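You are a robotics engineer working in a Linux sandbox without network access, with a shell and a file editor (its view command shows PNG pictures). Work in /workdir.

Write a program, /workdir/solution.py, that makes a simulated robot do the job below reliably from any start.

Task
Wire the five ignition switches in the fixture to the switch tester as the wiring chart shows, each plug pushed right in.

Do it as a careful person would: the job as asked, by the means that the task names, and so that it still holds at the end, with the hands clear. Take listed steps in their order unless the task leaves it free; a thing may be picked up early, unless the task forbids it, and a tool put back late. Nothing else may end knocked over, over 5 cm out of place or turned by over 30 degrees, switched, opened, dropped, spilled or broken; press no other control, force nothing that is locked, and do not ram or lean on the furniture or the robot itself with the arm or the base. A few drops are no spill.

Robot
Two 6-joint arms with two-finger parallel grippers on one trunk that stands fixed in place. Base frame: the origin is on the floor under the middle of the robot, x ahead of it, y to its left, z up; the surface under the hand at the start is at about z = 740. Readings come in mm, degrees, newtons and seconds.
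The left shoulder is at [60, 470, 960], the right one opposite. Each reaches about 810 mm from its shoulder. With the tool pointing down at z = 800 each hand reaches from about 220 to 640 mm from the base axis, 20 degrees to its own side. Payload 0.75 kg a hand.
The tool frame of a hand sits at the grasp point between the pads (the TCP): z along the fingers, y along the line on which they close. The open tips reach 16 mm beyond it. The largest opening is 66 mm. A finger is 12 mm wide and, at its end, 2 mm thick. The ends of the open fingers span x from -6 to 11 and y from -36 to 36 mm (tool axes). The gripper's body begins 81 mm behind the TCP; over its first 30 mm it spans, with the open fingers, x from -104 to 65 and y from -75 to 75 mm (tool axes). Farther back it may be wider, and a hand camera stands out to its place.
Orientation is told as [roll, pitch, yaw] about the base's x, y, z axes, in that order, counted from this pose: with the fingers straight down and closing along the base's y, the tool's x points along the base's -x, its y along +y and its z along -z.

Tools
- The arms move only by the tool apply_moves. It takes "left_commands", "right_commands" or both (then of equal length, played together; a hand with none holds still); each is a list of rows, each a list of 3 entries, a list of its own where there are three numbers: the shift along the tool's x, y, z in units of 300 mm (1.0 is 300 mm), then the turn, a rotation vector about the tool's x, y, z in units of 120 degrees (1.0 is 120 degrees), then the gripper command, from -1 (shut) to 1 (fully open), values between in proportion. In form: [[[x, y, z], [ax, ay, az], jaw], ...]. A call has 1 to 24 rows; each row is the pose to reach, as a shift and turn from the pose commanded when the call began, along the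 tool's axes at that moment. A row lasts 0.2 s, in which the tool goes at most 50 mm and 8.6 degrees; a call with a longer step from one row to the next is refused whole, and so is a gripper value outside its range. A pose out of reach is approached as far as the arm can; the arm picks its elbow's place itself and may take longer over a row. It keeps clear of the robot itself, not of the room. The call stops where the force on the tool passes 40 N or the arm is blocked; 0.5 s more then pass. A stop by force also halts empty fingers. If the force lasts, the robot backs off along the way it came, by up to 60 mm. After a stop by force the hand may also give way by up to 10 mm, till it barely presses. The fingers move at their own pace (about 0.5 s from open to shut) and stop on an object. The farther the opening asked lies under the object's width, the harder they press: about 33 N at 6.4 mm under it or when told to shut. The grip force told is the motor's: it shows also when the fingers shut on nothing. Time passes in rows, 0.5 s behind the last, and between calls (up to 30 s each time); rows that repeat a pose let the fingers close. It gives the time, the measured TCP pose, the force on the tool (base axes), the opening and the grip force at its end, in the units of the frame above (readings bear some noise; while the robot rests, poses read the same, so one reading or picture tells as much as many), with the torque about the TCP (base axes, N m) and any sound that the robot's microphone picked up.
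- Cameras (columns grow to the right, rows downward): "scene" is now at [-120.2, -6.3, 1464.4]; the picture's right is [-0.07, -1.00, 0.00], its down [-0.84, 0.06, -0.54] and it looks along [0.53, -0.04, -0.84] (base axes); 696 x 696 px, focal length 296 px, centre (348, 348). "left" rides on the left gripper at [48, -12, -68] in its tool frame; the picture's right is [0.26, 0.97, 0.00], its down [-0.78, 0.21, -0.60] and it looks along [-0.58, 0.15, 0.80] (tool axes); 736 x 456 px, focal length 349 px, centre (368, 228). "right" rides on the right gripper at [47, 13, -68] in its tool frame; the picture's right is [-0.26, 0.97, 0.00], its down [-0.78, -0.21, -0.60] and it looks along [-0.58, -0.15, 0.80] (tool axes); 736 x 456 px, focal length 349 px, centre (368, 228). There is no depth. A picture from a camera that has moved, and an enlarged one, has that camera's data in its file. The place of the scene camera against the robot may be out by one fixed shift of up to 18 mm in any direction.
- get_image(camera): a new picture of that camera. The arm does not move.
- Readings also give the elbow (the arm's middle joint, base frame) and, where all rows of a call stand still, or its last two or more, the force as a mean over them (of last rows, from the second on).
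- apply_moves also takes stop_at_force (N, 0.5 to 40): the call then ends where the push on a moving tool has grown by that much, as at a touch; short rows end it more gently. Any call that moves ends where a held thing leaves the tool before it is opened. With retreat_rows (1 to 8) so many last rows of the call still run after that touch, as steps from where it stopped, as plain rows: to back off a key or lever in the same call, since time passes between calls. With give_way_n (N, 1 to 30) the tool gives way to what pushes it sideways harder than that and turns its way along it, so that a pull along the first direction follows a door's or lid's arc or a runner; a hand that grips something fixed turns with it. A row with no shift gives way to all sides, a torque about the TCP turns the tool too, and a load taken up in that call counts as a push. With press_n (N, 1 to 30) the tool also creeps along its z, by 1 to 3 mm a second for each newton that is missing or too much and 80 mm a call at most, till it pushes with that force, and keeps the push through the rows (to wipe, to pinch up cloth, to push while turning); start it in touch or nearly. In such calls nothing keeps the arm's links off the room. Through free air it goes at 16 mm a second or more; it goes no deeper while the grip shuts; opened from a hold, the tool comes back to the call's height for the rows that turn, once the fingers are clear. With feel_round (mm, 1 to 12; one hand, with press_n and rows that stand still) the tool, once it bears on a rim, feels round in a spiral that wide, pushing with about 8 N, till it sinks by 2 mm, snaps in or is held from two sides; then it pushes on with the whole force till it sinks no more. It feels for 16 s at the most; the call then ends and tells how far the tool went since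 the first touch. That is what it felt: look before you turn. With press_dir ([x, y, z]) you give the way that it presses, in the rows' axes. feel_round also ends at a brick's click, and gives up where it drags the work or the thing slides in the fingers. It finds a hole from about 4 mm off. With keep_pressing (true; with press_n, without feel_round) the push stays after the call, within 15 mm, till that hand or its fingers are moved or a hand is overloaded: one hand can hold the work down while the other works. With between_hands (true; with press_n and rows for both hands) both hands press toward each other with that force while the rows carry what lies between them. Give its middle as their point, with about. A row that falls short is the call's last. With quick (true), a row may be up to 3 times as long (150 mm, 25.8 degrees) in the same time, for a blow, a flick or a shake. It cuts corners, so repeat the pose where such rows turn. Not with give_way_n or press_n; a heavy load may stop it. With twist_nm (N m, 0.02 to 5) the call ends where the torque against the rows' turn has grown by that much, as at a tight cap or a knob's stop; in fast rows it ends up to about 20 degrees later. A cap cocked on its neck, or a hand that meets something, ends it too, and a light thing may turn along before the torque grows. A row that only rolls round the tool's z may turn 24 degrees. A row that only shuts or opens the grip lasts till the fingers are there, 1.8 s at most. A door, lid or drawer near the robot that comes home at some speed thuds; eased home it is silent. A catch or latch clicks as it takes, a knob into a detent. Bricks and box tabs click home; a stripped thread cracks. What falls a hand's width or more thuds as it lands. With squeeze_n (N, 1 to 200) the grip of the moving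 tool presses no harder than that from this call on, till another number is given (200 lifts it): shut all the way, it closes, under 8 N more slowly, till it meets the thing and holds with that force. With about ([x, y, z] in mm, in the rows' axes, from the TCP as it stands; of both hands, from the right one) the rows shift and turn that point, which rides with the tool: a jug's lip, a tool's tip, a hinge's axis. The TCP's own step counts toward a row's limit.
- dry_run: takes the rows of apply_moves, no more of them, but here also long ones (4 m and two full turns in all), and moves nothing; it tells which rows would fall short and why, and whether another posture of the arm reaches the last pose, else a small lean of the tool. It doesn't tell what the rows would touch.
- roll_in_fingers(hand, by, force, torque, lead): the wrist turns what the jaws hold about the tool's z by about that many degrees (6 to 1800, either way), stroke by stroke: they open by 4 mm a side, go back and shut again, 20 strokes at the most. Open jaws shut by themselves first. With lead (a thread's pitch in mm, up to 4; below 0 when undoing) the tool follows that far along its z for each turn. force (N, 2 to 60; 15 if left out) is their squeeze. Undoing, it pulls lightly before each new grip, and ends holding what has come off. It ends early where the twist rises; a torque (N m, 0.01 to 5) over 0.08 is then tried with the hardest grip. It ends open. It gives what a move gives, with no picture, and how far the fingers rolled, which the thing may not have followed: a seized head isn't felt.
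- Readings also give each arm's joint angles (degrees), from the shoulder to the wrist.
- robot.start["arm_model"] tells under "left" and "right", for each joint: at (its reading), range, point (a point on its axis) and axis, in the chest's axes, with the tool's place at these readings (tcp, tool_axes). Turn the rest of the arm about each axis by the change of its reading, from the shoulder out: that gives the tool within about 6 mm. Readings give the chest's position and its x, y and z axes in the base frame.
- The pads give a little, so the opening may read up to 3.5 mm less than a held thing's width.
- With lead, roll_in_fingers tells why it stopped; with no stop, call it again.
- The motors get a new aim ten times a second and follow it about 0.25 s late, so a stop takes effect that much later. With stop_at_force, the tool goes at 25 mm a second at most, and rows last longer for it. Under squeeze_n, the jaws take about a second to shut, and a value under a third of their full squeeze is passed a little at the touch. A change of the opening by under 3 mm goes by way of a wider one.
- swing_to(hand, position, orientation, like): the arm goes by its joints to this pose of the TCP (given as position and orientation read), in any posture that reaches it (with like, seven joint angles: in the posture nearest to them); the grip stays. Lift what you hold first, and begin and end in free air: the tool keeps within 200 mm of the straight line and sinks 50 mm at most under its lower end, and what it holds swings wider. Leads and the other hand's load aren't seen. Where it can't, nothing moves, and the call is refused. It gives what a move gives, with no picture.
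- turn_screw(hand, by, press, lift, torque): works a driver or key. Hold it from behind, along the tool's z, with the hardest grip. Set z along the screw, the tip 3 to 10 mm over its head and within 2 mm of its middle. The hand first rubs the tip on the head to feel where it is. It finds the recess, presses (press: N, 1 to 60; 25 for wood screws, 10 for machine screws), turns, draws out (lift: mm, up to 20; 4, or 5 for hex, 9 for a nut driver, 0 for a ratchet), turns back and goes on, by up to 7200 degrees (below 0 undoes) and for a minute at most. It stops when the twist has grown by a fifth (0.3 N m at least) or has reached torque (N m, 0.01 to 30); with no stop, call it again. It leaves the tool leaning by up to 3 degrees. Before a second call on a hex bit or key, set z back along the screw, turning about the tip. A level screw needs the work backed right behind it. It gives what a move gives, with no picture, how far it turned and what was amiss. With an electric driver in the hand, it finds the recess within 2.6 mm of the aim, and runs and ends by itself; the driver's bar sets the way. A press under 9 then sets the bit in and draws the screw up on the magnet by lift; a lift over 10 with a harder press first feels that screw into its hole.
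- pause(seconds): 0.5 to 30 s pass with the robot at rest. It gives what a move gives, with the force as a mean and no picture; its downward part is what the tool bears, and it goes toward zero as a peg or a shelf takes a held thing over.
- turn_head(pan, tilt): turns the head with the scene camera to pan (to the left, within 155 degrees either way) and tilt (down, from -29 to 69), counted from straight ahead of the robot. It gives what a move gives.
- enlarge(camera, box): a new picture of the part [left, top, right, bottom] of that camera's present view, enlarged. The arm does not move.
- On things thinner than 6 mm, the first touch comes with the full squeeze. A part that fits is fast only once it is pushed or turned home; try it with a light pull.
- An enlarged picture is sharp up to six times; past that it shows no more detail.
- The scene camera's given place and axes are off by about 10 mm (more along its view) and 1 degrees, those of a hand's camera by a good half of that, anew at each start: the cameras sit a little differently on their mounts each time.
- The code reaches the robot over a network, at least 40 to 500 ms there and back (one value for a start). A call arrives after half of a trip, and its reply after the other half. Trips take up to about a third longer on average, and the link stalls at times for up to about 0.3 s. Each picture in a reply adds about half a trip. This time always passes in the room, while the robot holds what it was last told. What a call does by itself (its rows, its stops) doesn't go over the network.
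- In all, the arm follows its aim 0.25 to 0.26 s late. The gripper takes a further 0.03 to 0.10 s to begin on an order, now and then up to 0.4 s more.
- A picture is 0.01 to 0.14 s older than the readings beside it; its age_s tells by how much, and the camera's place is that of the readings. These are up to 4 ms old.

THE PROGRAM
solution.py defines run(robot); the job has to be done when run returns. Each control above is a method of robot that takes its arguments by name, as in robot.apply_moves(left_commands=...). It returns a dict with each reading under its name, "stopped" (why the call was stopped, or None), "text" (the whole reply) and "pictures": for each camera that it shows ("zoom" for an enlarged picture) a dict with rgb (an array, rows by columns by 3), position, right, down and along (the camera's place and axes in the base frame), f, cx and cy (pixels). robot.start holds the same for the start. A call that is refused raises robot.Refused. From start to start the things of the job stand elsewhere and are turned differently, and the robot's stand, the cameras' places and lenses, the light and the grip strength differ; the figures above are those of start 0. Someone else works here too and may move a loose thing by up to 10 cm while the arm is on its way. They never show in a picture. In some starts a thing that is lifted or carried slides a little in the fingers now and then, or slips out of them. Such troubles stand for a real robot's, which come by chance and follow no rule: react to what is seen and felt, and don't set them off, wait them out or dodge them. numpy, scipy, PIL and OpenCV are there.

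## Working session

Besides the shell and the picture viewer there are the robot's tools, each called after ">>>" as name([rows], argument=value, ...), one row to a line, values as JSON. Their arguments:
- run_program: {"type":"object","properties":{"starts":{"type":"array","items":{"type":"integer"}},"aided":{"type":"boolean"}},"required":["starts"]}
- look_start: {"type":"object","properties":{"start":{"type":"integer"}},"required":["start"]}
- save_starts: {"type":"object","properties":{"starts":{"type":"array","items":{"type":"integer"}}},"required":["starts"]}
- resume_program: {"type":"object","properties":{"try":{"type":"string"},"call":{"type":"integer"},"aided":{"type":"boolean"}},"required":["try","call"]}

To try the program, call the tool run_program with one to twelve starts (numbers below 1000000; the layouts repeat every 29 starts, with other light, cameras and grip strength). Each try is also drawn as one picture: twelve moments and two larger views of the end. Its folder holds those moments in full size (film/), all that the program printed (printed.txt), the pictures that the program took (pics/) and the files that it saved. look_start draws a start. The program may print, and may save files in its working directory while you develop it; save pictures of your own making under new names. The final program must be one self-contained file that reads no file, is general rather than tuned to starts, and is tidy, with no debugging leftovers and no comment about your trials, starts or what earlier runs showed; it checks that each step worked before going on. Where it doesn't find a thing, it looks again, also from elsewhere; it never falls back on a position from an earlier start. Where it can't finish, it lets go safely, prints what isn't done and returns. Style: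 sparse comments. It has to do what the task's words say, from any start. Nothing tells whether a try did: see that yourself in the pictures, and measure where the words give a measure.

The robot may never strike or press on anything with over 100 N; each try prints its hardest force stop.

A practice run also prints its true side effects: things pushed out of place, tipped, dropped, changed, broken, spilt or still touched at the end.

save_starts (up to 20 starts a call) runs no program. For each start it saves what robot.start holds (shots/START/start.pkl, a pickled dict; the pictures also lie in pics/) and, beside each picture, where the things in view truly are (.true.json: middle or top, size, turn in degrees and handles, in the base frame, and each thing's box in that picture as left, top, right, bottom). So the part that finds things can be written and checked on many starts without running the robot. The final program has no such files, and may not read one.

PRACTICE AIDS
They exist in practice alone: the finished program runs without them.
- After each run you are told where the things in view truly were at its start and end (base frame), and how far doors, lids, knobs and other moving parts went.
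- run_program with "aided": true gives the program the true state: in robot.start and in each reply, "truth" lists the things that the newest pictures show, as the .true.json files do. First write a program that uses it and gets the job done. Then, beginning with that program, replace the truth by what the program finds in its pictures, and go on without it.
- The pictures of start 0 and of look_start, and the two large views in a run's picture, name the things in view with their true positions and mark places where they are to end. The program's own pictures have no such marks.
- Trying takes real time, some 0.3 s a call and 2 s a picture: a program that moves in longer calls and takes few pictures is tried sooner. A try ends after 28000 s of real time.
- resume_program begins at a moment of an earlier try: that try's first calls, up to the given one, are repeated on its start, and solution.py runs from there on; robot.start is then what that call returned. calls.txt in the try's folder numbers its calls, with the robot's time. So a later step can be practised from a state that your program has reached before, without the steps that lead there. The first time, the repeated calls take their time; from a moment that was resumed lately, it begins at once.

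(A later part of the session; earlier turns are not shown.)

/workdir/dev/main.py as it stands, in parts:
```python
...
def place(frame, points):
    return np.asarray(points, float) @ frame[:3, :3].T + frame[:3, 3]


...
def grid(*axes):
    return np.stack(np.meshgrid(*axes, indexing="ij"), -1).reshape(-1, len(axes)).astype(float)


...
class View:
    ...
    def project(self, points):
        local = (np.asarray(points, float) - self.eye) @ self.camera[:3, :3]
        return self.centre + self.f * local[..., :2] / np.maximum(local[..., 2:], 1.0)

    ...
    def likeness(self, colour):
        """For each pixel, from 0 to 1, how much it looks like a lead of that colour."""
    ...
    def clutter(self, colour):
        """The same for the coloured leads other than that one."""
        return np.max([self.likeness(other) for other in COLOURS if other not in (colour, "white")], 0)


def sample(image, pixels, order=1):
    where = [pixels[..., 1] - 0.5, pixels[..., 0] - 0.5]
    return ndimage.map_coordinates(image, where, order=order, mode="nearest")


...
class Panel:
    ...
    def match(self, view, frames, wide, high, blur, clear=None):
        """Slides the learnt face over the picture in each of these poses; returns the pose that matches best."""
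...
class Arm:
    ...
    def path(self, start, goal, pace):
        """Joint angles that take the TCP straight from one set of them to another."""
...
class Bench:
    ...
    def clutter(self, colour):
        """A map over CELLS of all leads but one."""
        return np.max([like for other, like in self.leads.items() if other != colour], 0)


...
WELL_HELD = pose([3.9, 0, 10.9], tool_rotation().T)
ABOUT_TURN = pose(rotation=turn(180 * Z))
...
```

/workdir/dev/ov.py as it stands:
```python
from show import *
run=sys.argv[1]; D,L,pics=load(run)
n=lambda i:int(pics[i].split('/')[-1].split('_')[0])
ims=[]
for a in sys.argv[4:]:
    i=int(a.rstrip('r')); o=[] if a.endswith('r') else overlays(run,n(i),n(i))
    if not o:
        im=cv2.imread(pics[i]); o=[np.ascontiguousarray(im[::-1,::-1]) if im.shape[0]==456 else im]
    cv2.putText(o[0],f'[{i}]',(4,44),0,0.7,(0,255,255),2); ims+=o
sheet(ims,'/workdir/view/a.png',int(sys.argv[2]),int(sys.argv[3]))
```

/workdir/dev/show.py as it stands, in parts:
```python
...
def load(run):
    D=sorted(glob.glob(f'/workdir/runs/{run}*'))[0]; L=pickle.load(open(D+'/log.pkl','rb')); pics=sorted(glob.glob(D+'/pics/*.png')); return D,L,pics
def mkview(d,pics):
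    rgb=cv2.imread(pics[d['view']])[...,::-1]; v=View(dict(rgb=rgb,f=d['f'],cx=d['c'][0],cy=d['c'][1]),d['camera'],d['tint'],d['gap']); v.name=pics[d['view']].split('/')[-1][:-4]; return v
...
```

```bash
cd /workdir && python3 - <<'EOF'
import re,glob,collections
C=collections.Counter(); late=[]
for f in sorted(glob.glob('runs/01[6-9]*/log.txt')+glob.glob('runs/02*/log.txt')):
    seq=[]
    for l in open(f):
        m=re.match(r'\[(\d+)\]\s+(push|more) (\d+) \[\s*(\S+)\s+(\S+)\s+(\S+?)\s*\].*\] (\[.*\])',l)
        if m:
            seq.append((int(m[3]),float(m[4]),'snap' in m[7],m[2],m[1]))
        elif seq:
            first=[s for s in seq if s[2]]
            C[(first[0][0] if first else None, 'deep' if seq[0][1]>-4.5 else '')]+=1
            if first and first[0][0]>=20 or not first and seq[0][1]<-4.5 or max(s[1] for s in seq)>1.5: late.append((f[5:-8],seq[0][4],[(s[0],s[1],'S'*s[2]) for s in seq[1:]]))
            seq=[]
print(C)
for x in late: print(*x)
EOF
```

```text
Counter({(17, ''): 188, (13, ''): 129, (None, ''): 36, (None, 'deep'): 28, (20, ''): 14, (9, ''): 1})
016_start2 44 [(9, -9.5, ''), (13, -9.3, '')]
016_start2 46 [(9, -9.4, ''), (13, -9.3, '')]
016_start2 106 [(9, -5.3, ''), (13, -3.6, ''), (17, 0.4, 'S'), (20, 1.6, 'S')]
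016_start28 75 [(9, -4.2, ''), (13, -1.2, ''), (17, 1.1, 'S'), (20, 1.8, 'S')]
016_start28 110 [(9, -9.1, ''), (13, -9.1, '')]
016_start3 64 [(9, -10.0, '')]
016_start5 47 [(9, -9.8, ''), (13, -9.4, '')]
016_start5 111 [(9, -9.8, ''), (13, -9.6, '')]
017_start14 44 [(9, -8.8, ''), (13, -8.7, '')]
017_start14 96 [(9, -11.1, '')]
017_start16 45 [(9, -10.2, '')]
017_start17 34 [(9, -10.1, '')]
017_start21 77 [(9, -5.6, ''), (13, -5.1, ''), (17, -2.2, ''), (20, -0.7, 'S'), (23, 0.4, 'S')]
017_start21 111 [(9, -3.7, ''), (13, -0.8, ''), (17, 2.1, 'S'), (20, 2.3, 'S')]
017_start22 64 [(9, -8.6, ''), (13, -8.6, '')]
017_start27 71 [(9, -9.0, ''), (13, -5.2, ''), (17, -2.3, ''), (20, -0.9, 'S'), (23, -0.6, 'S')]
017_start27 121 [(9, -9.7, ''), (13, -9.4, '')]
017_start8 48 [(9, -8.0, ''), (13, -7.7, ''), (17, -4.4, ''), (20, -0.6, 'S'), (23, 0.4, 'S')]
019_start24 114 [(9, -7.5, ''), (13, -7.4, ''), (17, -2.0, ''), (20, -0.1, 'S'), (23, 0.1, 'S')]
019_start25 74 [(9, -9.1, ''), (13, -8.7, '')]
019_start25 96 [(9, -5.3, ''), (13, -4.7, ''), (17, -2.4, ''), (20, -0.3, 'S'), (23, 0.7, 'S')]
019_start26 73 []
019_start26 115 [(9, -8.2, ''), (13, -5.5, ''), (17, -3.3, ''), (20, -1.0, 'S'), (23, 1.0, 'S')]
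019_start33 65 [(9, -9.7, ''), (13, -9.6, '')]
019_start33 77 [(9, -9.3, ''), (13, -9.2, '')]
019_start36 24 [(9, -4.0, ''), (13, -1.7, ''), (17, 0.8, 'S'), (20, 1.8, 'S')]
019_start36 76 [(9, -3.7, ''), (13, -2.3, ''), (17, 1.1, 'S'), (20, 2.9, 'S')]
019_start36 86 [(9, -6.5, ''), (13, -4.6, ''), (17, -3.1, ''), (20, -0.2, 'S'), (23, 0.4, 'S')]
019_start36 96 [(9, -6.6, ''), (13, -5.0, ''), (17, -2.8, ''), (20, 0.2, 'S'), (23, 2.3, 'S')]
019_start36 108 [(9, -3.5, ''), (13, -1.4, ''), (17, 2.5, 'S'), (20, 2.9, 'S')]
019_start36 118 [(9, -5.0, ''), (13, -3.8, ''), (17, -1.0, ''), (20, 0.4, 'S'), (23, 0.7, 'S')]
019_start37 129 [(9, -8.1, ''), (13, -7.9, ''), (17, -5.0, ''), (20, -0.8, 'S'), (23, 0.4, 'S')]
019_start37 139 [(9, -6.1, ''), (13, -4.5, ''), (17, -1.5, 'S'), (20, 3.8, 'S')]
019_start37 175 [(9, -6.6, ''), (13, -5.0, ''), (17, -2.2, ''), (20, -0.2, 'S'), (23, 0.1, 'S')]
019_start43 44 [(9, -9.5, ''), (13, -9.4, '')]
019_start43 86 [(9, -10.8, '')]
019_start57 55 [(9, -8.0, ''), (13, -7.7, ''), (17, -2.9, ''), (20, -0.2, 'S'), (23, 0.5, 'S')]
019_start57 134 [(9, -9.5, ''), (13, -8.7, '')]
020_start59 47 [(9, -5.9, ''), (13, -2.7, ''), (17, -0.6, 'S'), (20, 1.6, 'S')]
020_start59 111 [(9, -9.5, ''), (13, -9.3, '')]
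021_start124 186 [(9, -8.8, ''), (13, -8.7, '')]
021_start153 80 [(9, -5.1, ''), (13, -4.7, ''), (17, -2.3, ''), (20, 1.2, 'S'), (23, 1.3, 'S')]
021_start153 129 [(9, -10.9, '')]
021_start32 99 [(9, -5.4, ''), (13, -3.7, ''), (17, -1.7, ''), (20, 0.8, 'S'), (23, 1.9, 'S')]
021_start32 171 [(9, -7.6, ''), (13, -7.1, ''), (17, -6.8, '')]
021_start50 89 [(9, -8.6, ''), (13, -8.0, '')]
021_start50 145 [(9, -10.3, '')]
021_start66 233 [(9, -9.6, ''), (13, -9.1, '')]
021_start66 253 [(9, -9.4, ''), (13, -9.2, '')]
021_start79 36 [(9, -11.2, '')]
021_start79 60 [(9, -10.1, '')]
021_start79 137 [(9, -10.6, '')]
021_start95 202 [(9, -8.9, ''), (13, -7.9, ''), (17, -4.3, ''), (20, 0.6, ''), (23, 14.7, '')]
021_start95 204 [(9, -4.7, ''), (13, -3.5, ''), (17, 2.6, ''), (20, 12.9, '')]
021_start95 206 [(9, -7.0, ''), (13, -6.5, ''), (17, -4.3, ''), (20, -4.2, ''), (23, -4.1, '')]
021_start95 208 [(9, -5.6, ''), (13, -5.0, ''), (17, -4.1, ''), (20, -3.2, ''), (23, -2.7, '')]
021_start95 210 [(9, -8.1, ''), (13, -8.0, '')]
021_start95 212 [(9, -8.3, ''), (13, -6.1, ''), (17, -3.0, '')]
```

```bash
cd /workdir && awk '/^\[(9[6-9]|1[0-9][0-9]|20[0-9])\]|!!/' runs/021_start66/log.txt | grep -vE "face |aim|push|enter|more|sight|depth (red|green|blue|white)|missing" | cut -c1-120 | head -70; cd dev;  python3 ov.py 021_start66 4 480 98r 99 100 112r 113 114 122r 123 124r 125 149r 151
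```

```text
[98]   weak blue 0.78 [ 373.2 -112.5  746.4]
[98]   weak white 0.71 [ 221.8 -358.9  746.4]
[98] blue 1 [ 373.2 -112.5  746.4] -88
[99]   lying 0.78 40 [-5.3 -4.4 -1.4] [-13.7  -4.7  -5.4]
[99]   BURIED 0.23529411764705882
[100]   lying 0.86 35 [ 0.8  0.2 -4.7] [-1.8  8.   3.5]
[100]   BURIED 0.40336134453781514
[100]   grasp 1.2 15 0 0 0 6 1 True err [-3.6  2.2  5.6] [ 7.2 10.5  0. ]
[100]   down 17.9 err [-1.6  3.2  8.3] [-0.8 -2.6 12.8]
[100]   because the fingers missed the blue plug
[100] TROUBLE the fingers missed the blue plug
[101]   depth yellow 0.93 80 [0.1 0.  0. ] [-1.5 -2.3  2. ]
[102]   depth yellow 0.85 74 [-2.6  0.  -0. ] [-2.  -2.4  3.2]
[102] PRESS [('yellow', 1)]
[105]   held 58 [-0.3 -0.   1. ] [-0.  -2.6 -0.6] gap 12.2
[106]   depth yellow 0.94 80 [0.1 0.  0. ] [-1.6 -2.4  1.8]
[107]   depth yellow 1.00 69 [-0.1 -0.4  0.2] [-6.4 -0.9 -0.1]
[109]   weak white 0.80 [230.8 185.2 746.4]
[112]   weak white 0.70 [ 221.8 -358.9  746.4]
[112] blue 1 [ 383.4 -142.9  746.4] -84
[113]   lying 0.81 48 [ 2.5 -6.6 -6.4] [ 0.5 -4.4 -2.1]
[113]   BURIED 0.29411764705882354
[114]   lying 0.80 50 [-1.5  5.8  4.7] [-2.7  0.2  1.2]
[114]   BURIED 0.3697478991596639
[114]   grasp 1.8 21 0 12 0 0 1 True err [-4.5 -1.2  1.9] [ 4.4  9.6 -2.2]
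[114]   down 18.3 err [-2.8 -1.2  5.3] [-3.4  1.  13. ]
[114]   because the fingers missed the blue plug
[114] TROUBLE the fingers missed the blue plug
[115]   depth yellow 0.88 80 [0.1 0.  0. ] [-1.5 -2.1  2.4]
[116]   depth yellow 1.00 68 [-0.1 -0.5  0.1] [-4.5 -1.4 -0.3]
[118]   weak white 0.81 [230.8 185.6 746.4]
[121]   weak white 0.70 [ 221.8 -358.9  746.4]
[121] blue 1 [ 379.2 -163.1  746.4] -88
[122]   lying 0.80 52 [-0.1  1.   2.3] [-9.6  0.5 -2.5]
[123]   lying 0.90 50 [-0.   0.2 -0.6] [ 2.3 -0.2 -0.2]
[123]   BURIED 0.13445378151260504
[123]   grasp 0.8 15 0 -6 0 0 1 True err [-0.  1.  0.] [ 6.4 10.  -4.1]
[123]   down 16.9 err [-0.1  1.2  2.2] [-4.6 -7.7  8.3]
[125]   held 32 [11.7  0.1 -1.6] [ 0.3 -0.7 -0.5] gap 11.9
[125]   because the blue plug lies badly in the fingers
[125]   put down [ 310.  -120.   747.9] 70
[125] TROUBLE the blue plug lies badly in the fingers
[126]   depth yellow 0.98 80 [0.1 0.  0. ] [-1.4 -2.   1.7]
[127]   depth yellow 1.00 75 [-0.2  0.1  0. ] [-1.7 -3.4  0.8]
[132]   weak white 0.70 [ 221.8 -358.9  746.4]
[132] blue 1 [ 325.2 -123.4  746.4] -76
[133]   lying 0.84 62 [-0.9  2.4  4.2] [-34.1  -0.1   1.9]
[134]   lying 0.93 62 [ 0.3 -0.6 -0.2] [ 0.2 -0.2 -0.2]
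[134]   grasp 2.0 37 0 0 0 -6 1 0 err [ 1.4  1.  -1. ] [0.1 0.3 2.6]
[134]   down 17.6 err [ 2.7  1.8 -2.6] [ 0.4 -1.9  5.1]
[136]   held 42 [-0.5 -0.1  1.5] [-0.6 -1.3  0. ] gap 12.0
[138]   held 52 [-0.5 -0.   1.4] [-0.3 -1.7 -0.6] gap 11.9
[141]   depth yellow 1.00 74 [-0.1  0.1 -0. ] [-1.8 -1.5  0.6]
[143]   weak white 0.80 [230.8 185.2 746.4]
[143]   weak white 0.73 [ 220.6 -359.6  746.4]
[146]   weak white 0.73 [ 220.6 -359.6  746.4]
[150]   weak yellow 0.63 [ 326.4 -557.6  746.4]
[150] yellow 0 [ 326.4 -557.6  746.4] 92
[151]   lying 0.49 20 [  3.8 -45.9   1.5] [ 25.3   0.9 -16.2]
[151]   because the yellow plug is not where it was
[151] TROUBLE the yellow plug is not where it was
[153]   depth yellow 1.00 70 [-0.4 -0.3  0.2] [-6.7 -1.2 -0.1]
[155]   weak white 0.80 [231.5 185.2 746.4]
[155]   weak white 0.73 [ 220.6 -358.1  746.4]
[158]   weak white 0.73 [ 220.6 -358.1  746.4]
[162]   weak yellow 0.61 [456.5 169.5 746.4]
[162] yellow 0 [456.5 169.5 746.4] -160
[162] TROUBLE neither hand can get at the yellow plug
[164]   depth yellow 1.00 70 [-0.4 -0.3  0.2] [-6.8 -1.2 -0.1]
[166]   weak white 0.80 [230.8 185.6 746.4]
```

View /workdir/view/a.png

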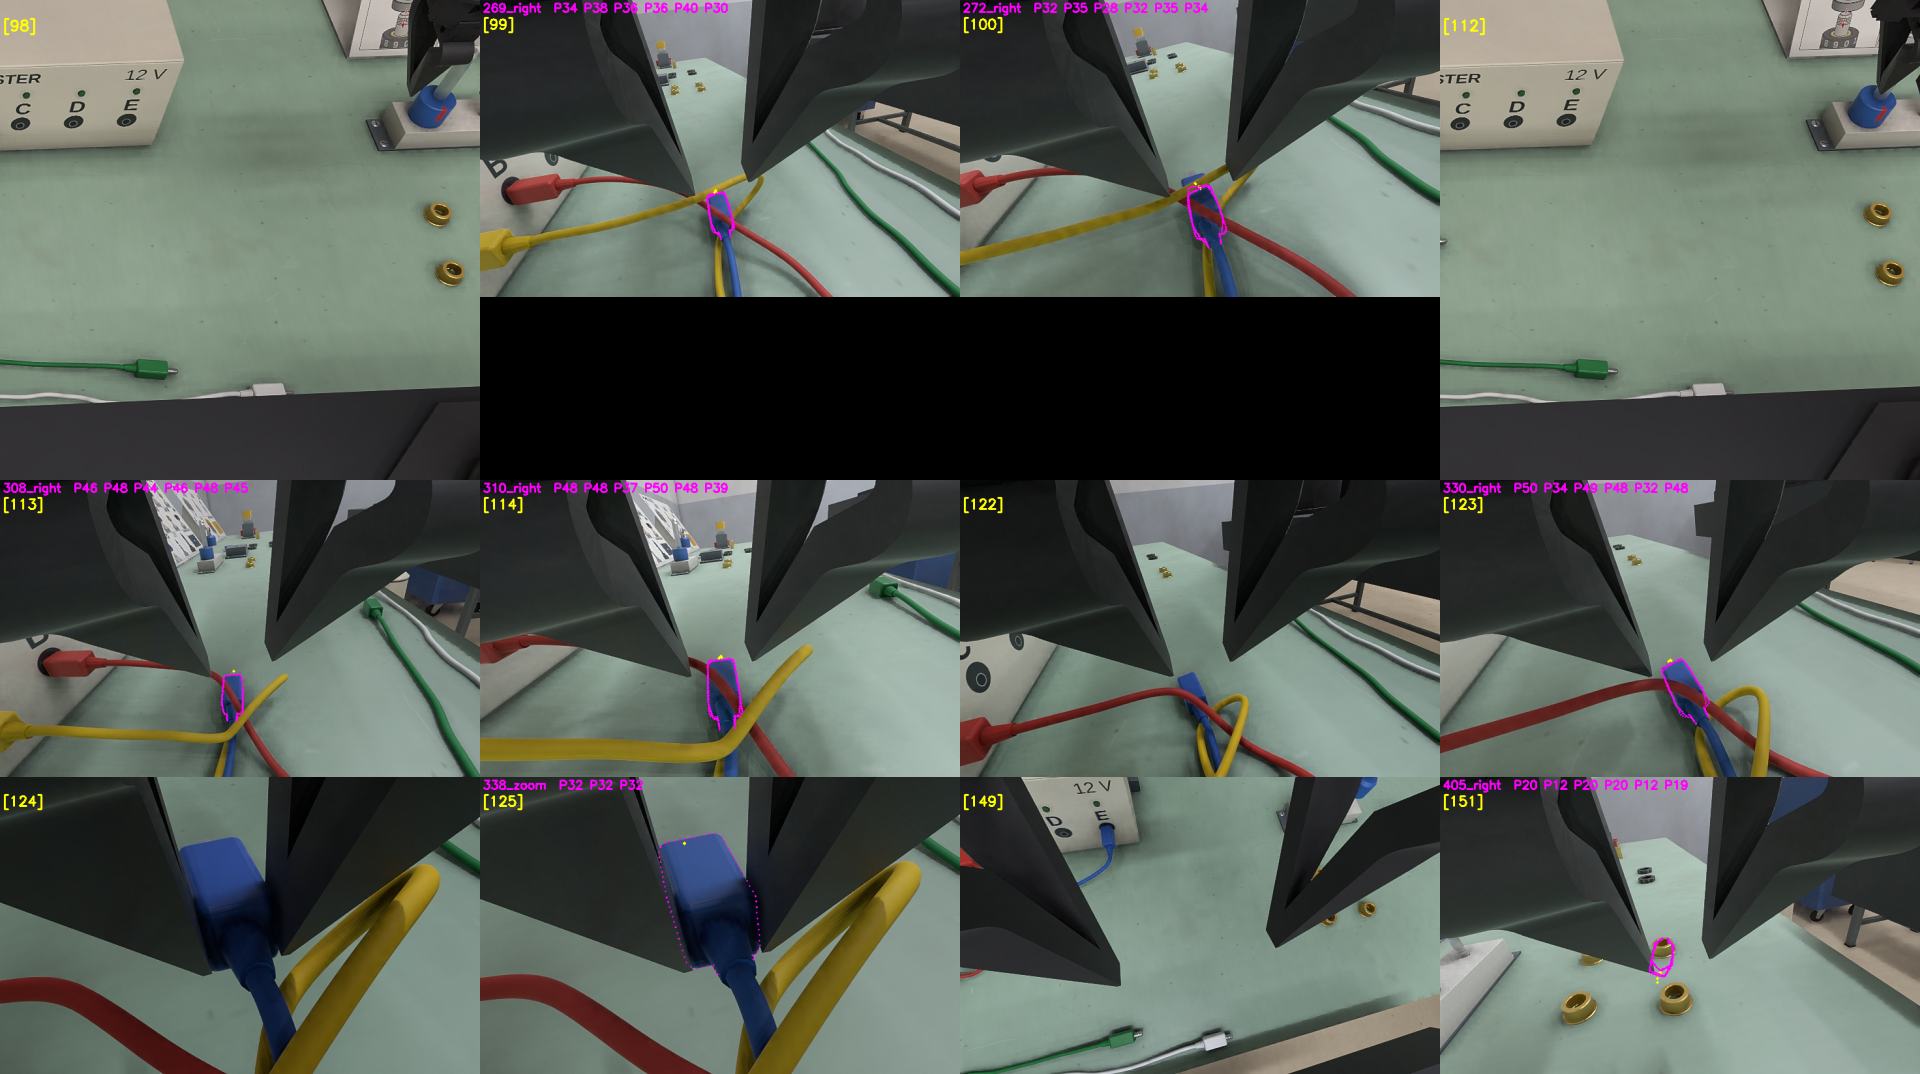

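```bash
cd /workdir && sed -n '/def plug_depth/,/^def /p' dev/parts/d_panel.py; grep -E "^\[(140|152|163|175|187|199|2[0-9][0-9])\].*(depth yellow|face)" runs/021_start66/log.txt | head -20 | cut -c1-100; cd dev; python3 ov.py 021_start66 3 600 126r 140r 140 
```

```text
    def plug_depth(self, view, index, colour):
        """How far a plug of that colour is short of home in a socket; None if it isn't in it."""
        seat = self.seat(index)
        frames = [seat @ pose(rotation=turn(roll * X)) for roll in range(-45, 45, 15)]
        score, start = search_plug(view, colour, frames, np.arange(-10, 1.1)[:, None] * seat[:3, 0])
        if score < 0.55:
            return None
        pin = 17 * X
        fits = [fit_plug(view, colour, start, start, [3, 0.2, 0.1, 10, 3, 3], (1.0, 0.6, 0.4), pin)
                for start in [start @ pose(rotation=turn(roll * X)) for roll in (0, -30, 30)]]
        seen, found = max(fits, key=lambda fit: fit[1])
        note(f'  depth {colour} {score:.2f} {found:.0f}', place(inv(seat) @ seen, pin) - pin, Rotation.from_matrix(seat[:3, :3].T @ seen[:3, :3]).as_euler('xyz', degrees=True))
        return (pin - place(inv(seat) @ seen, pin))[0] if found > 25 else None


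def glyph_shape(ink):
[140]   face 494 356 [ 0.4  0.2 -0. ] -0.2
[152]   face 518 356 [ 0.4  0.2 -0. ] -0.2
[163]   face 516 356 [ 0.4  0.2 -0. ] -0.2
[175]   face 515 356 [ 0.4  0.2 -0. ] -0.2
[187]   face 519 356 [ 0.4  0.2 -0. ] -0.2
[205]   face 468 356 [ 0.4  0.1 -0. ] -0.2
[205]   depth yellow 0.57 78 [-0.3 -0.   0. ] [-1.8 -1.4  5.6]
[206]   face 588 446 [ 0.9  0.  -0. ] 0.0
[206]   depth yellow 1.00 73 [-0.1  0.1 -0. ] [-1.8 -1.5  0.6]
[216]   face 426 356 [ 0.4  0.2 -0. ] -0.2
[216]   depth yellow 0.57 78 [-0.2  0.1  0. ] [-1.  -2.   5.6]
[217]   face 547 446 [ 0.9  0.  -0. ] 0.0
[217]   depth yellow 1.00 69 [-0.4 -0.3  0.2] [-6.7 -1.1 -0.2]
[236]   face 376 356 [ 0.5  0.1 -0. ] -0.2
[236]   depth yellow 0.58 78 [-0.3  0.   0. ] [-1.4 -1.9  5.6]
[237]   face 516 446 [ 0.9  0.  -0. ] 0.0
[237]   depth yellow 1.00 69 [-0.4 -0.3  0.2] [-6.7 -1.  -0.2]
[256]   face 355 356 [ 0.5  0.2 -0. ] -0.2
[256]   depth yellow 0.57 78 [-0.4  0.   0. ] [-1.7 -1.8  5.7]
[257]   face 469 446 [ 1.  0. -0.] 0.0
```

View /workdir/view/a.png

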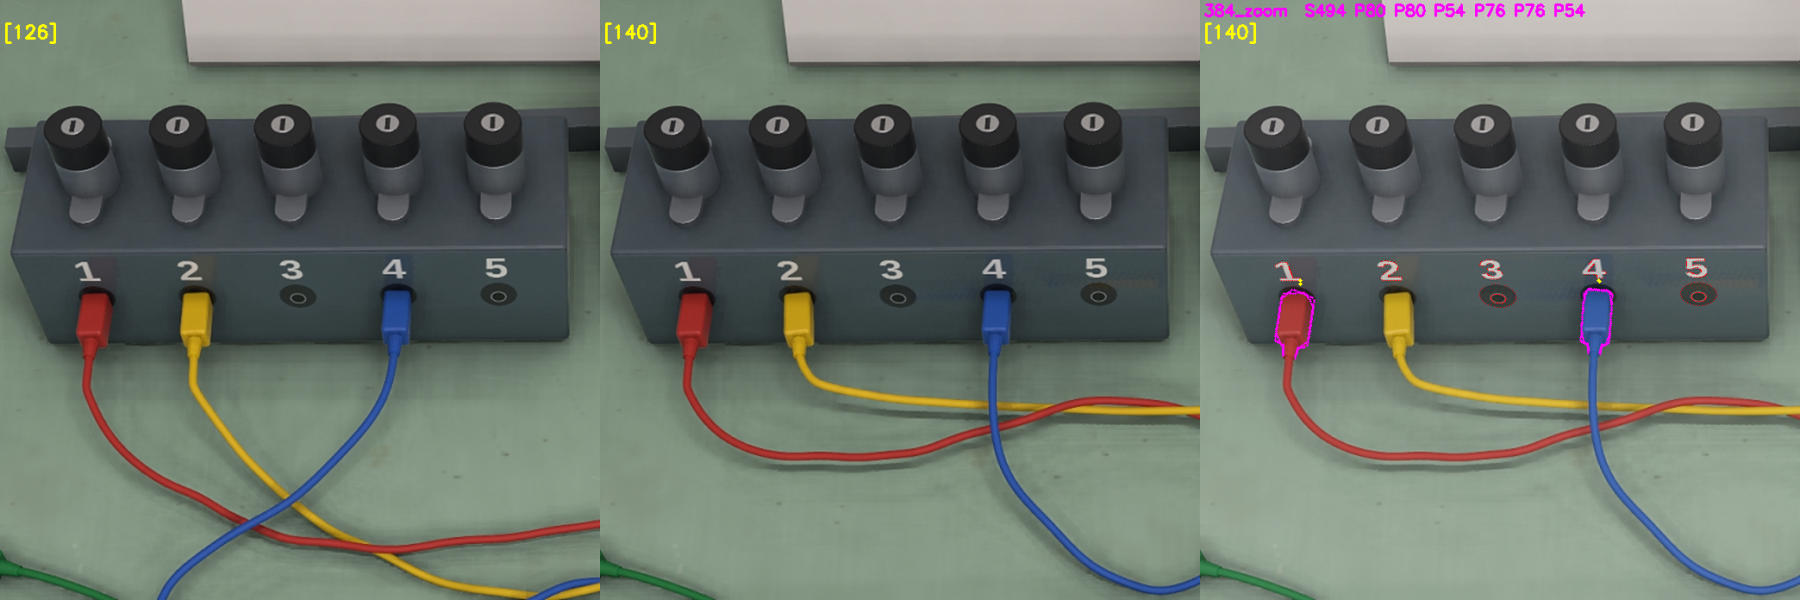

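```bash
cd /workdir && awk '/^\[(5[0-9]|6[0-9]|7[0-9])\]|!!/' runs/021_start50/log.txt | grep -vE "face |aim|push|enter|more|sight|depth|missing" | cut -c1-120 | head -40; cd dev;  python3 ov.py 021_start50 4 480 50r 52 53 54r 57r 59 60 61r 66 67 68r 71r 73 74 75r 76r
```

```text
[51] red 0 [416.  172.5 746.4] 72
[52]   lying 0.91 62 [-0.2  0.7  0.9] [8.5 0.7 4.9]
[53]   lying 1.00 72 [-0.1 -0.6  0.7] [ 2.  -0.4  0.1]
[53]   grasp 18.9 4 0 -42 6 18 1 0 err [ 0.4 -0.9  0. ] [ 0.6 -1.2  3.1]
[53]   down 25.9 err [ 1.  -0.8 -0.1] [ 2.  -1.3  6. ]
[54]   because another lead lies over the red plug
[54] TROUBLE another lead lies over the red plug
[58] red 0 [432.1 174.8 746.4] 36
[59]   lying 0.83 52 [-0.  -0.   0.2] [-0.2  0.7  0.6]
[59]   BURIED 0.5882352941176471
[60]   lying 0.79 50 [ 0.1 -0.6  0. ] [-0.8 -0.7  0.4]
[60]   BURIED 0.5714285714285714
[60]   grasp 13.1 4 0 -30 6 12 1 True err [-0.8 -0.6  1.5] [ 3.6 -5.4 -3.6]
[60]   down 22.7 err [-1.2 -0.1  1. ] [-4.  -0.6 13.8]
[61]   because another lead lies over the red plug
[61] TROUBLE another lead lies over the red plug
[65]   weak red 0.82 [400.6 163.5 746.4]
[65] red 0 [400.6 163.5 746.4] 16
[66]   lying 0.89 53 [ 4.1  1.4 -4.2] [ 1.  -6.1  0.6]
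[67]   lying 0.85 39 [-3.6 -1.7  3.5] [-1.2  2.9 -1.1]
[67]   BURIED 0.3445378151260504
[67]   grasp 2.9 8 0 0 0 0 1 True err [ 0.2  0.7 -1.5] [-4.8  5.3  2.1]
[67]   down 14.9 err [1.8 0.4 1.6] [-3.4  5.9  7.3]
[68]   because another lead lies over the red plug
[68] TROUBLE another lead lies over the red plug
[72] red 0 [350.8 162.8 746.4] 28
[73]   lying 0.94 70 [ 2.9  2.  -2.8] [-0.8 -4.1  2.5]
[74]   lying 1.00 64 [-1.4 -1.1  2.1] [0.4 2.6 0.2]
[74]   grasp 0.8 36 0 0 0 6 1 True err [-0.3 -1.6  1.6] [ 2.3 -7.1 -4.1]
[74]   down 15.9 err [-0.3 -1.1  1.4] [-1.9  1.8 10.4]
[75]   held 48 [ 0.3  0.  -0.8] [-0.2  1.4  0.9] gap 11.9
[77]   held 50 [ 0.4 -0.  -0.7] [-0.7  0.9  0.9] gap 11.9
```

View /workdir/view/a.png

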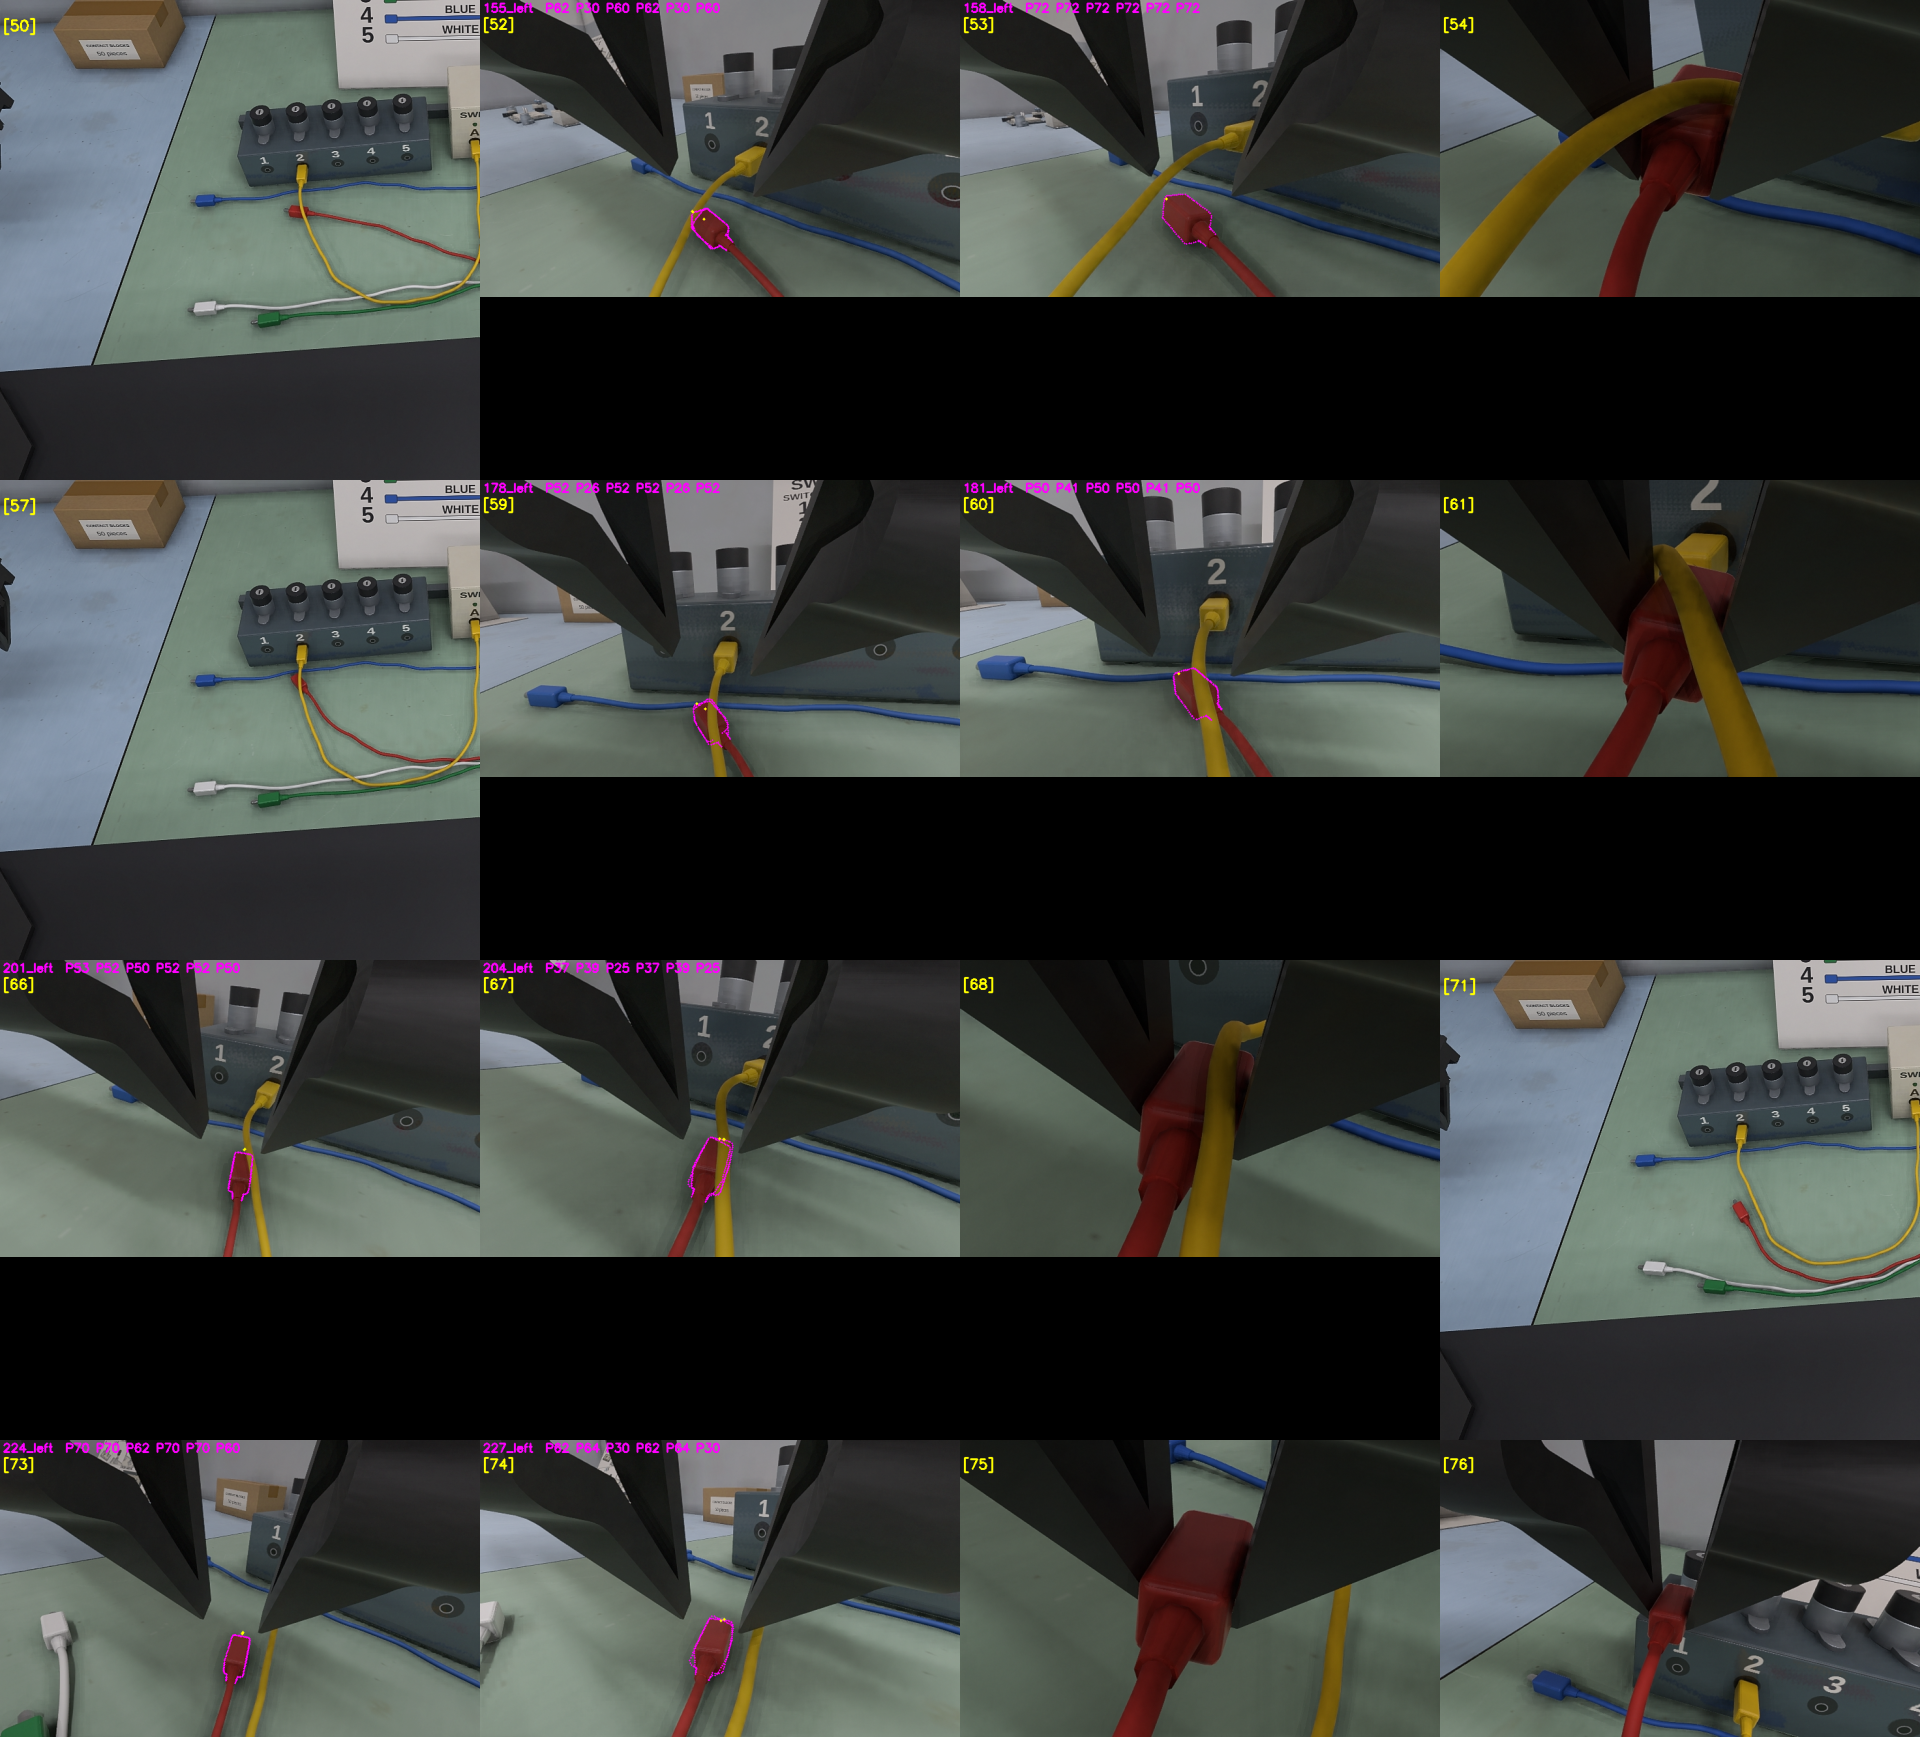

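```bash
cd /workdir/dev && cat > hk3.py <<'EOF'
from show import *
import os
from multiprocessing import Pool
def tail(view,colour,plug):
    fan=place(plug,grid([-29,-32,-35,-38],np.linspace(-0.25,0.25,13),[0,0.08,0.16])[:,[0]]*grid([1,1,1,1],np.linspace(-0.25,0.25,13),[0,0.08,0.16])).reshape(4,-1,3)
    like=sample(np.maximum(view.likeness(colour),0.5*view.clutter(colour)),view.project(fan))
    sees=view.sees(fan)
    return np.where(sees,like,0.0).max(1).mean(), sees.mean()
def one(D):
    rows=[]
    run=D.split('/')[-1]
    L=pickle.load(open(D+'/log.pkl','rb')); pics=sorted(glob.glob(D+'/pics/*.png'))
    best={}; last=None
    for name,a,k,r,t in L:
        if name=='fit_plug' and a[0]['view'] is not None and a[0]['gap'] is not None:
            i=a[0]['view']; held=abs(a[4][1]-0.15)<1e-6
            if i not in best or r[1]>best[i][2][1]: best[i]=(a[0],a[1],r,held)
    for i,(d,colour,r,held) in best.items():
        if held:
            if i+1>=len(pics) or 'zoom' in pics[i+1] or 'scene' in pics[i+1]: continue
            ds=[a[1] for name,a,k,rr,t in L if name=='fit' and a[1]['view']==i+1]
            if not ds: continue
            v=mkview(ds[0],pics)
            rows.append(('held',run,i+1,colour,tail(v,colour,WELL_HELD),tail(v,colour,r[0])))
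        else:
            v=mkview(d,pics)
            rows.append(('lying',run,i,colour,tail(v,colour,r[0]),tail(v,colour,r[0]@ABOUT_TURN)))
    return rows
Ds=[D for D in sorted(glob.glob('/workdir/runs/01[6-9]*')+glob.glob('/workdir/runs/02*')) if os.path.exists(D+'/log.pkl')]
rows=sum(Pool(2).map(one,Ds),[]); pickle.dump(rows,open('hk3.pkl','wb'))
for kind in ('held','lying'):
    rr=[r for r in rows if r[0]==kind]; print(kind,len(rr))
    for r in sorted(rr,key=lambda r:r[4][0])[:26]: print(*r[1:4],np.round(r[4:],2).tolist())
EOF
time python3 hk3.py
```

```text
held 728
021_start95 198 white [[0.0, 1.0], [0.0, 0.99]]
021_start95 202 white [[0.0, 1.0], [0.12, 0.99]]
021_start95 204 white [[0.0, 1.0], [0.0, 0.99]]
021_start95 206 white [[0.0, 1.0], [0.0, 0.99]]
021_start95 208 white [[0.0, 1.0], [0.0, 0.99]]
021_start95 210 white [[0.0, 1.0], [0.0, 0.99]]
021_start95 212 white [[0.0, 1.0], [0.0, 0.99]]
021_start95 200 white [[0.38, 1.0], [0.38, 0.99]]
021_start124 106 blue [[0.5, 0.93], [1.0, 1.0]]
021_start124 108 blue [[0.75, 0.93], [1.0, 1.0]]
016_start2 22 blue [[1.0, 0.96], [1.0, 0.9]]
016_start2 24 blue [[1.0, 0.96], [1.0, 0.88]]
016_start2 32 blue [[1.0, 1.0], [1.0, 1.0]]
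016_start2 34 blue [[1.0, 1.0], [1.0, 1.0]]
016_start2 42 white [[1.0, 0.96], [1.0, 0.94]]
016_start2 44 white [[1.0, 0.96], [1.0, 0.91]]
016_start2 46 white [[1.0, 0.96], [1.0, 0.91]]
016_start2 48 white [[1.0, 0.96], [1.0, 0.91]]
016_start2 56 white [[1.0, 1.0], [1.0, 1.0]]
016_start2 58 white [[1.0, 1.0], [1.0, 1.0]]
016_start2 66 yellow [[1.0, 1.0], [1.0, 1.0]]
016_start2 68 yellow [[1.0, 1.0], [1.0, 1.0]]
016_start2 70 yellow [[1.0, 1.0], [1.0, 1.0]]
016_start2 84 yellow [[1.0, 0.96], [1.0, 0.94]]
016_start2 86 yellow [[1.0, 0.96], [1.0, 0.94]]
016_start2 94 red [[1.0, 1.0], [1.0, 1.0]]
lying 747
021_start124 75 blue [[0.0, 0.01], [0.0, 1.0]]
021_start124 167 white [[0.03, 0.92], [1.0, 0.93]]
021_start95 195 white [[0.11, 0.47], [1.0, 1.0]]
021_start124 168 white [[0.15, 0.9], [1.0, 0.77]]
019_start24 30 yellow [[0.25, 0.17], [0.0, 0.99]]
019_start40 107 white [[0.25, 0.19], [0.08, 1.0]]
021_start32 20 yellow [[0.25, 0.16], [0.0, 1.0]]
019_start40 101 white [[0.34, 0.87], [1.0, 1.0]]
021_start95 194 white [[0.39, 1.0], [1.0, 1.0]]
016_start2 20 blue [[0.5, 0.38], [0.0, 1.0]]
017_start14 72 red [[0.5, 0.4], [0.0, 1.0]]
017_start14 120 green [[0.5, 0.46], [0.0, 1.0]]
017_start14 133 green [[0.5, 0.46], [0.0, 1.0]]
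017_start17 20 yellow [[0.5, 0.37], [0.0, 1.0]]
017_start17 30 yellow [[0.5, 0.37], [0.12, 1.0]]
017_start22 72 yellow [[0.5, 0.26], [0.0, 1.0]]
017_start22 92 red [[0.5, 0.51], [0.0, 1.0]]
017_start22 104 green [[0.5, 0.47], [0.0, 1.0]]
017_start27 20 yellow [[0.5, 0.33], [0.0, 1.0]]
017_start9 20 blue [[0.5, 0.27], [0.0, 1.0]]
017_start9 55 yellow [[0.5, 0.39], [0.0, 1.0]]
017_start9 75 red [[0.5, 0.38], [0.0, 1.0]]
019_start24 50 red [[0.5, 0.39], [0.0, 1.0]]
019_start36 62 blue [[0.5, 0.44], [0.0, 1.0]]
019_start37 104 blue [[0.5, 1.0], [0.5, 1.0]]
019_start40 102 white [[0.5, 0.9], [1.0, 1.0]]
real	2m18.517s
user	4m5.649s
sys	0m1.862s
```

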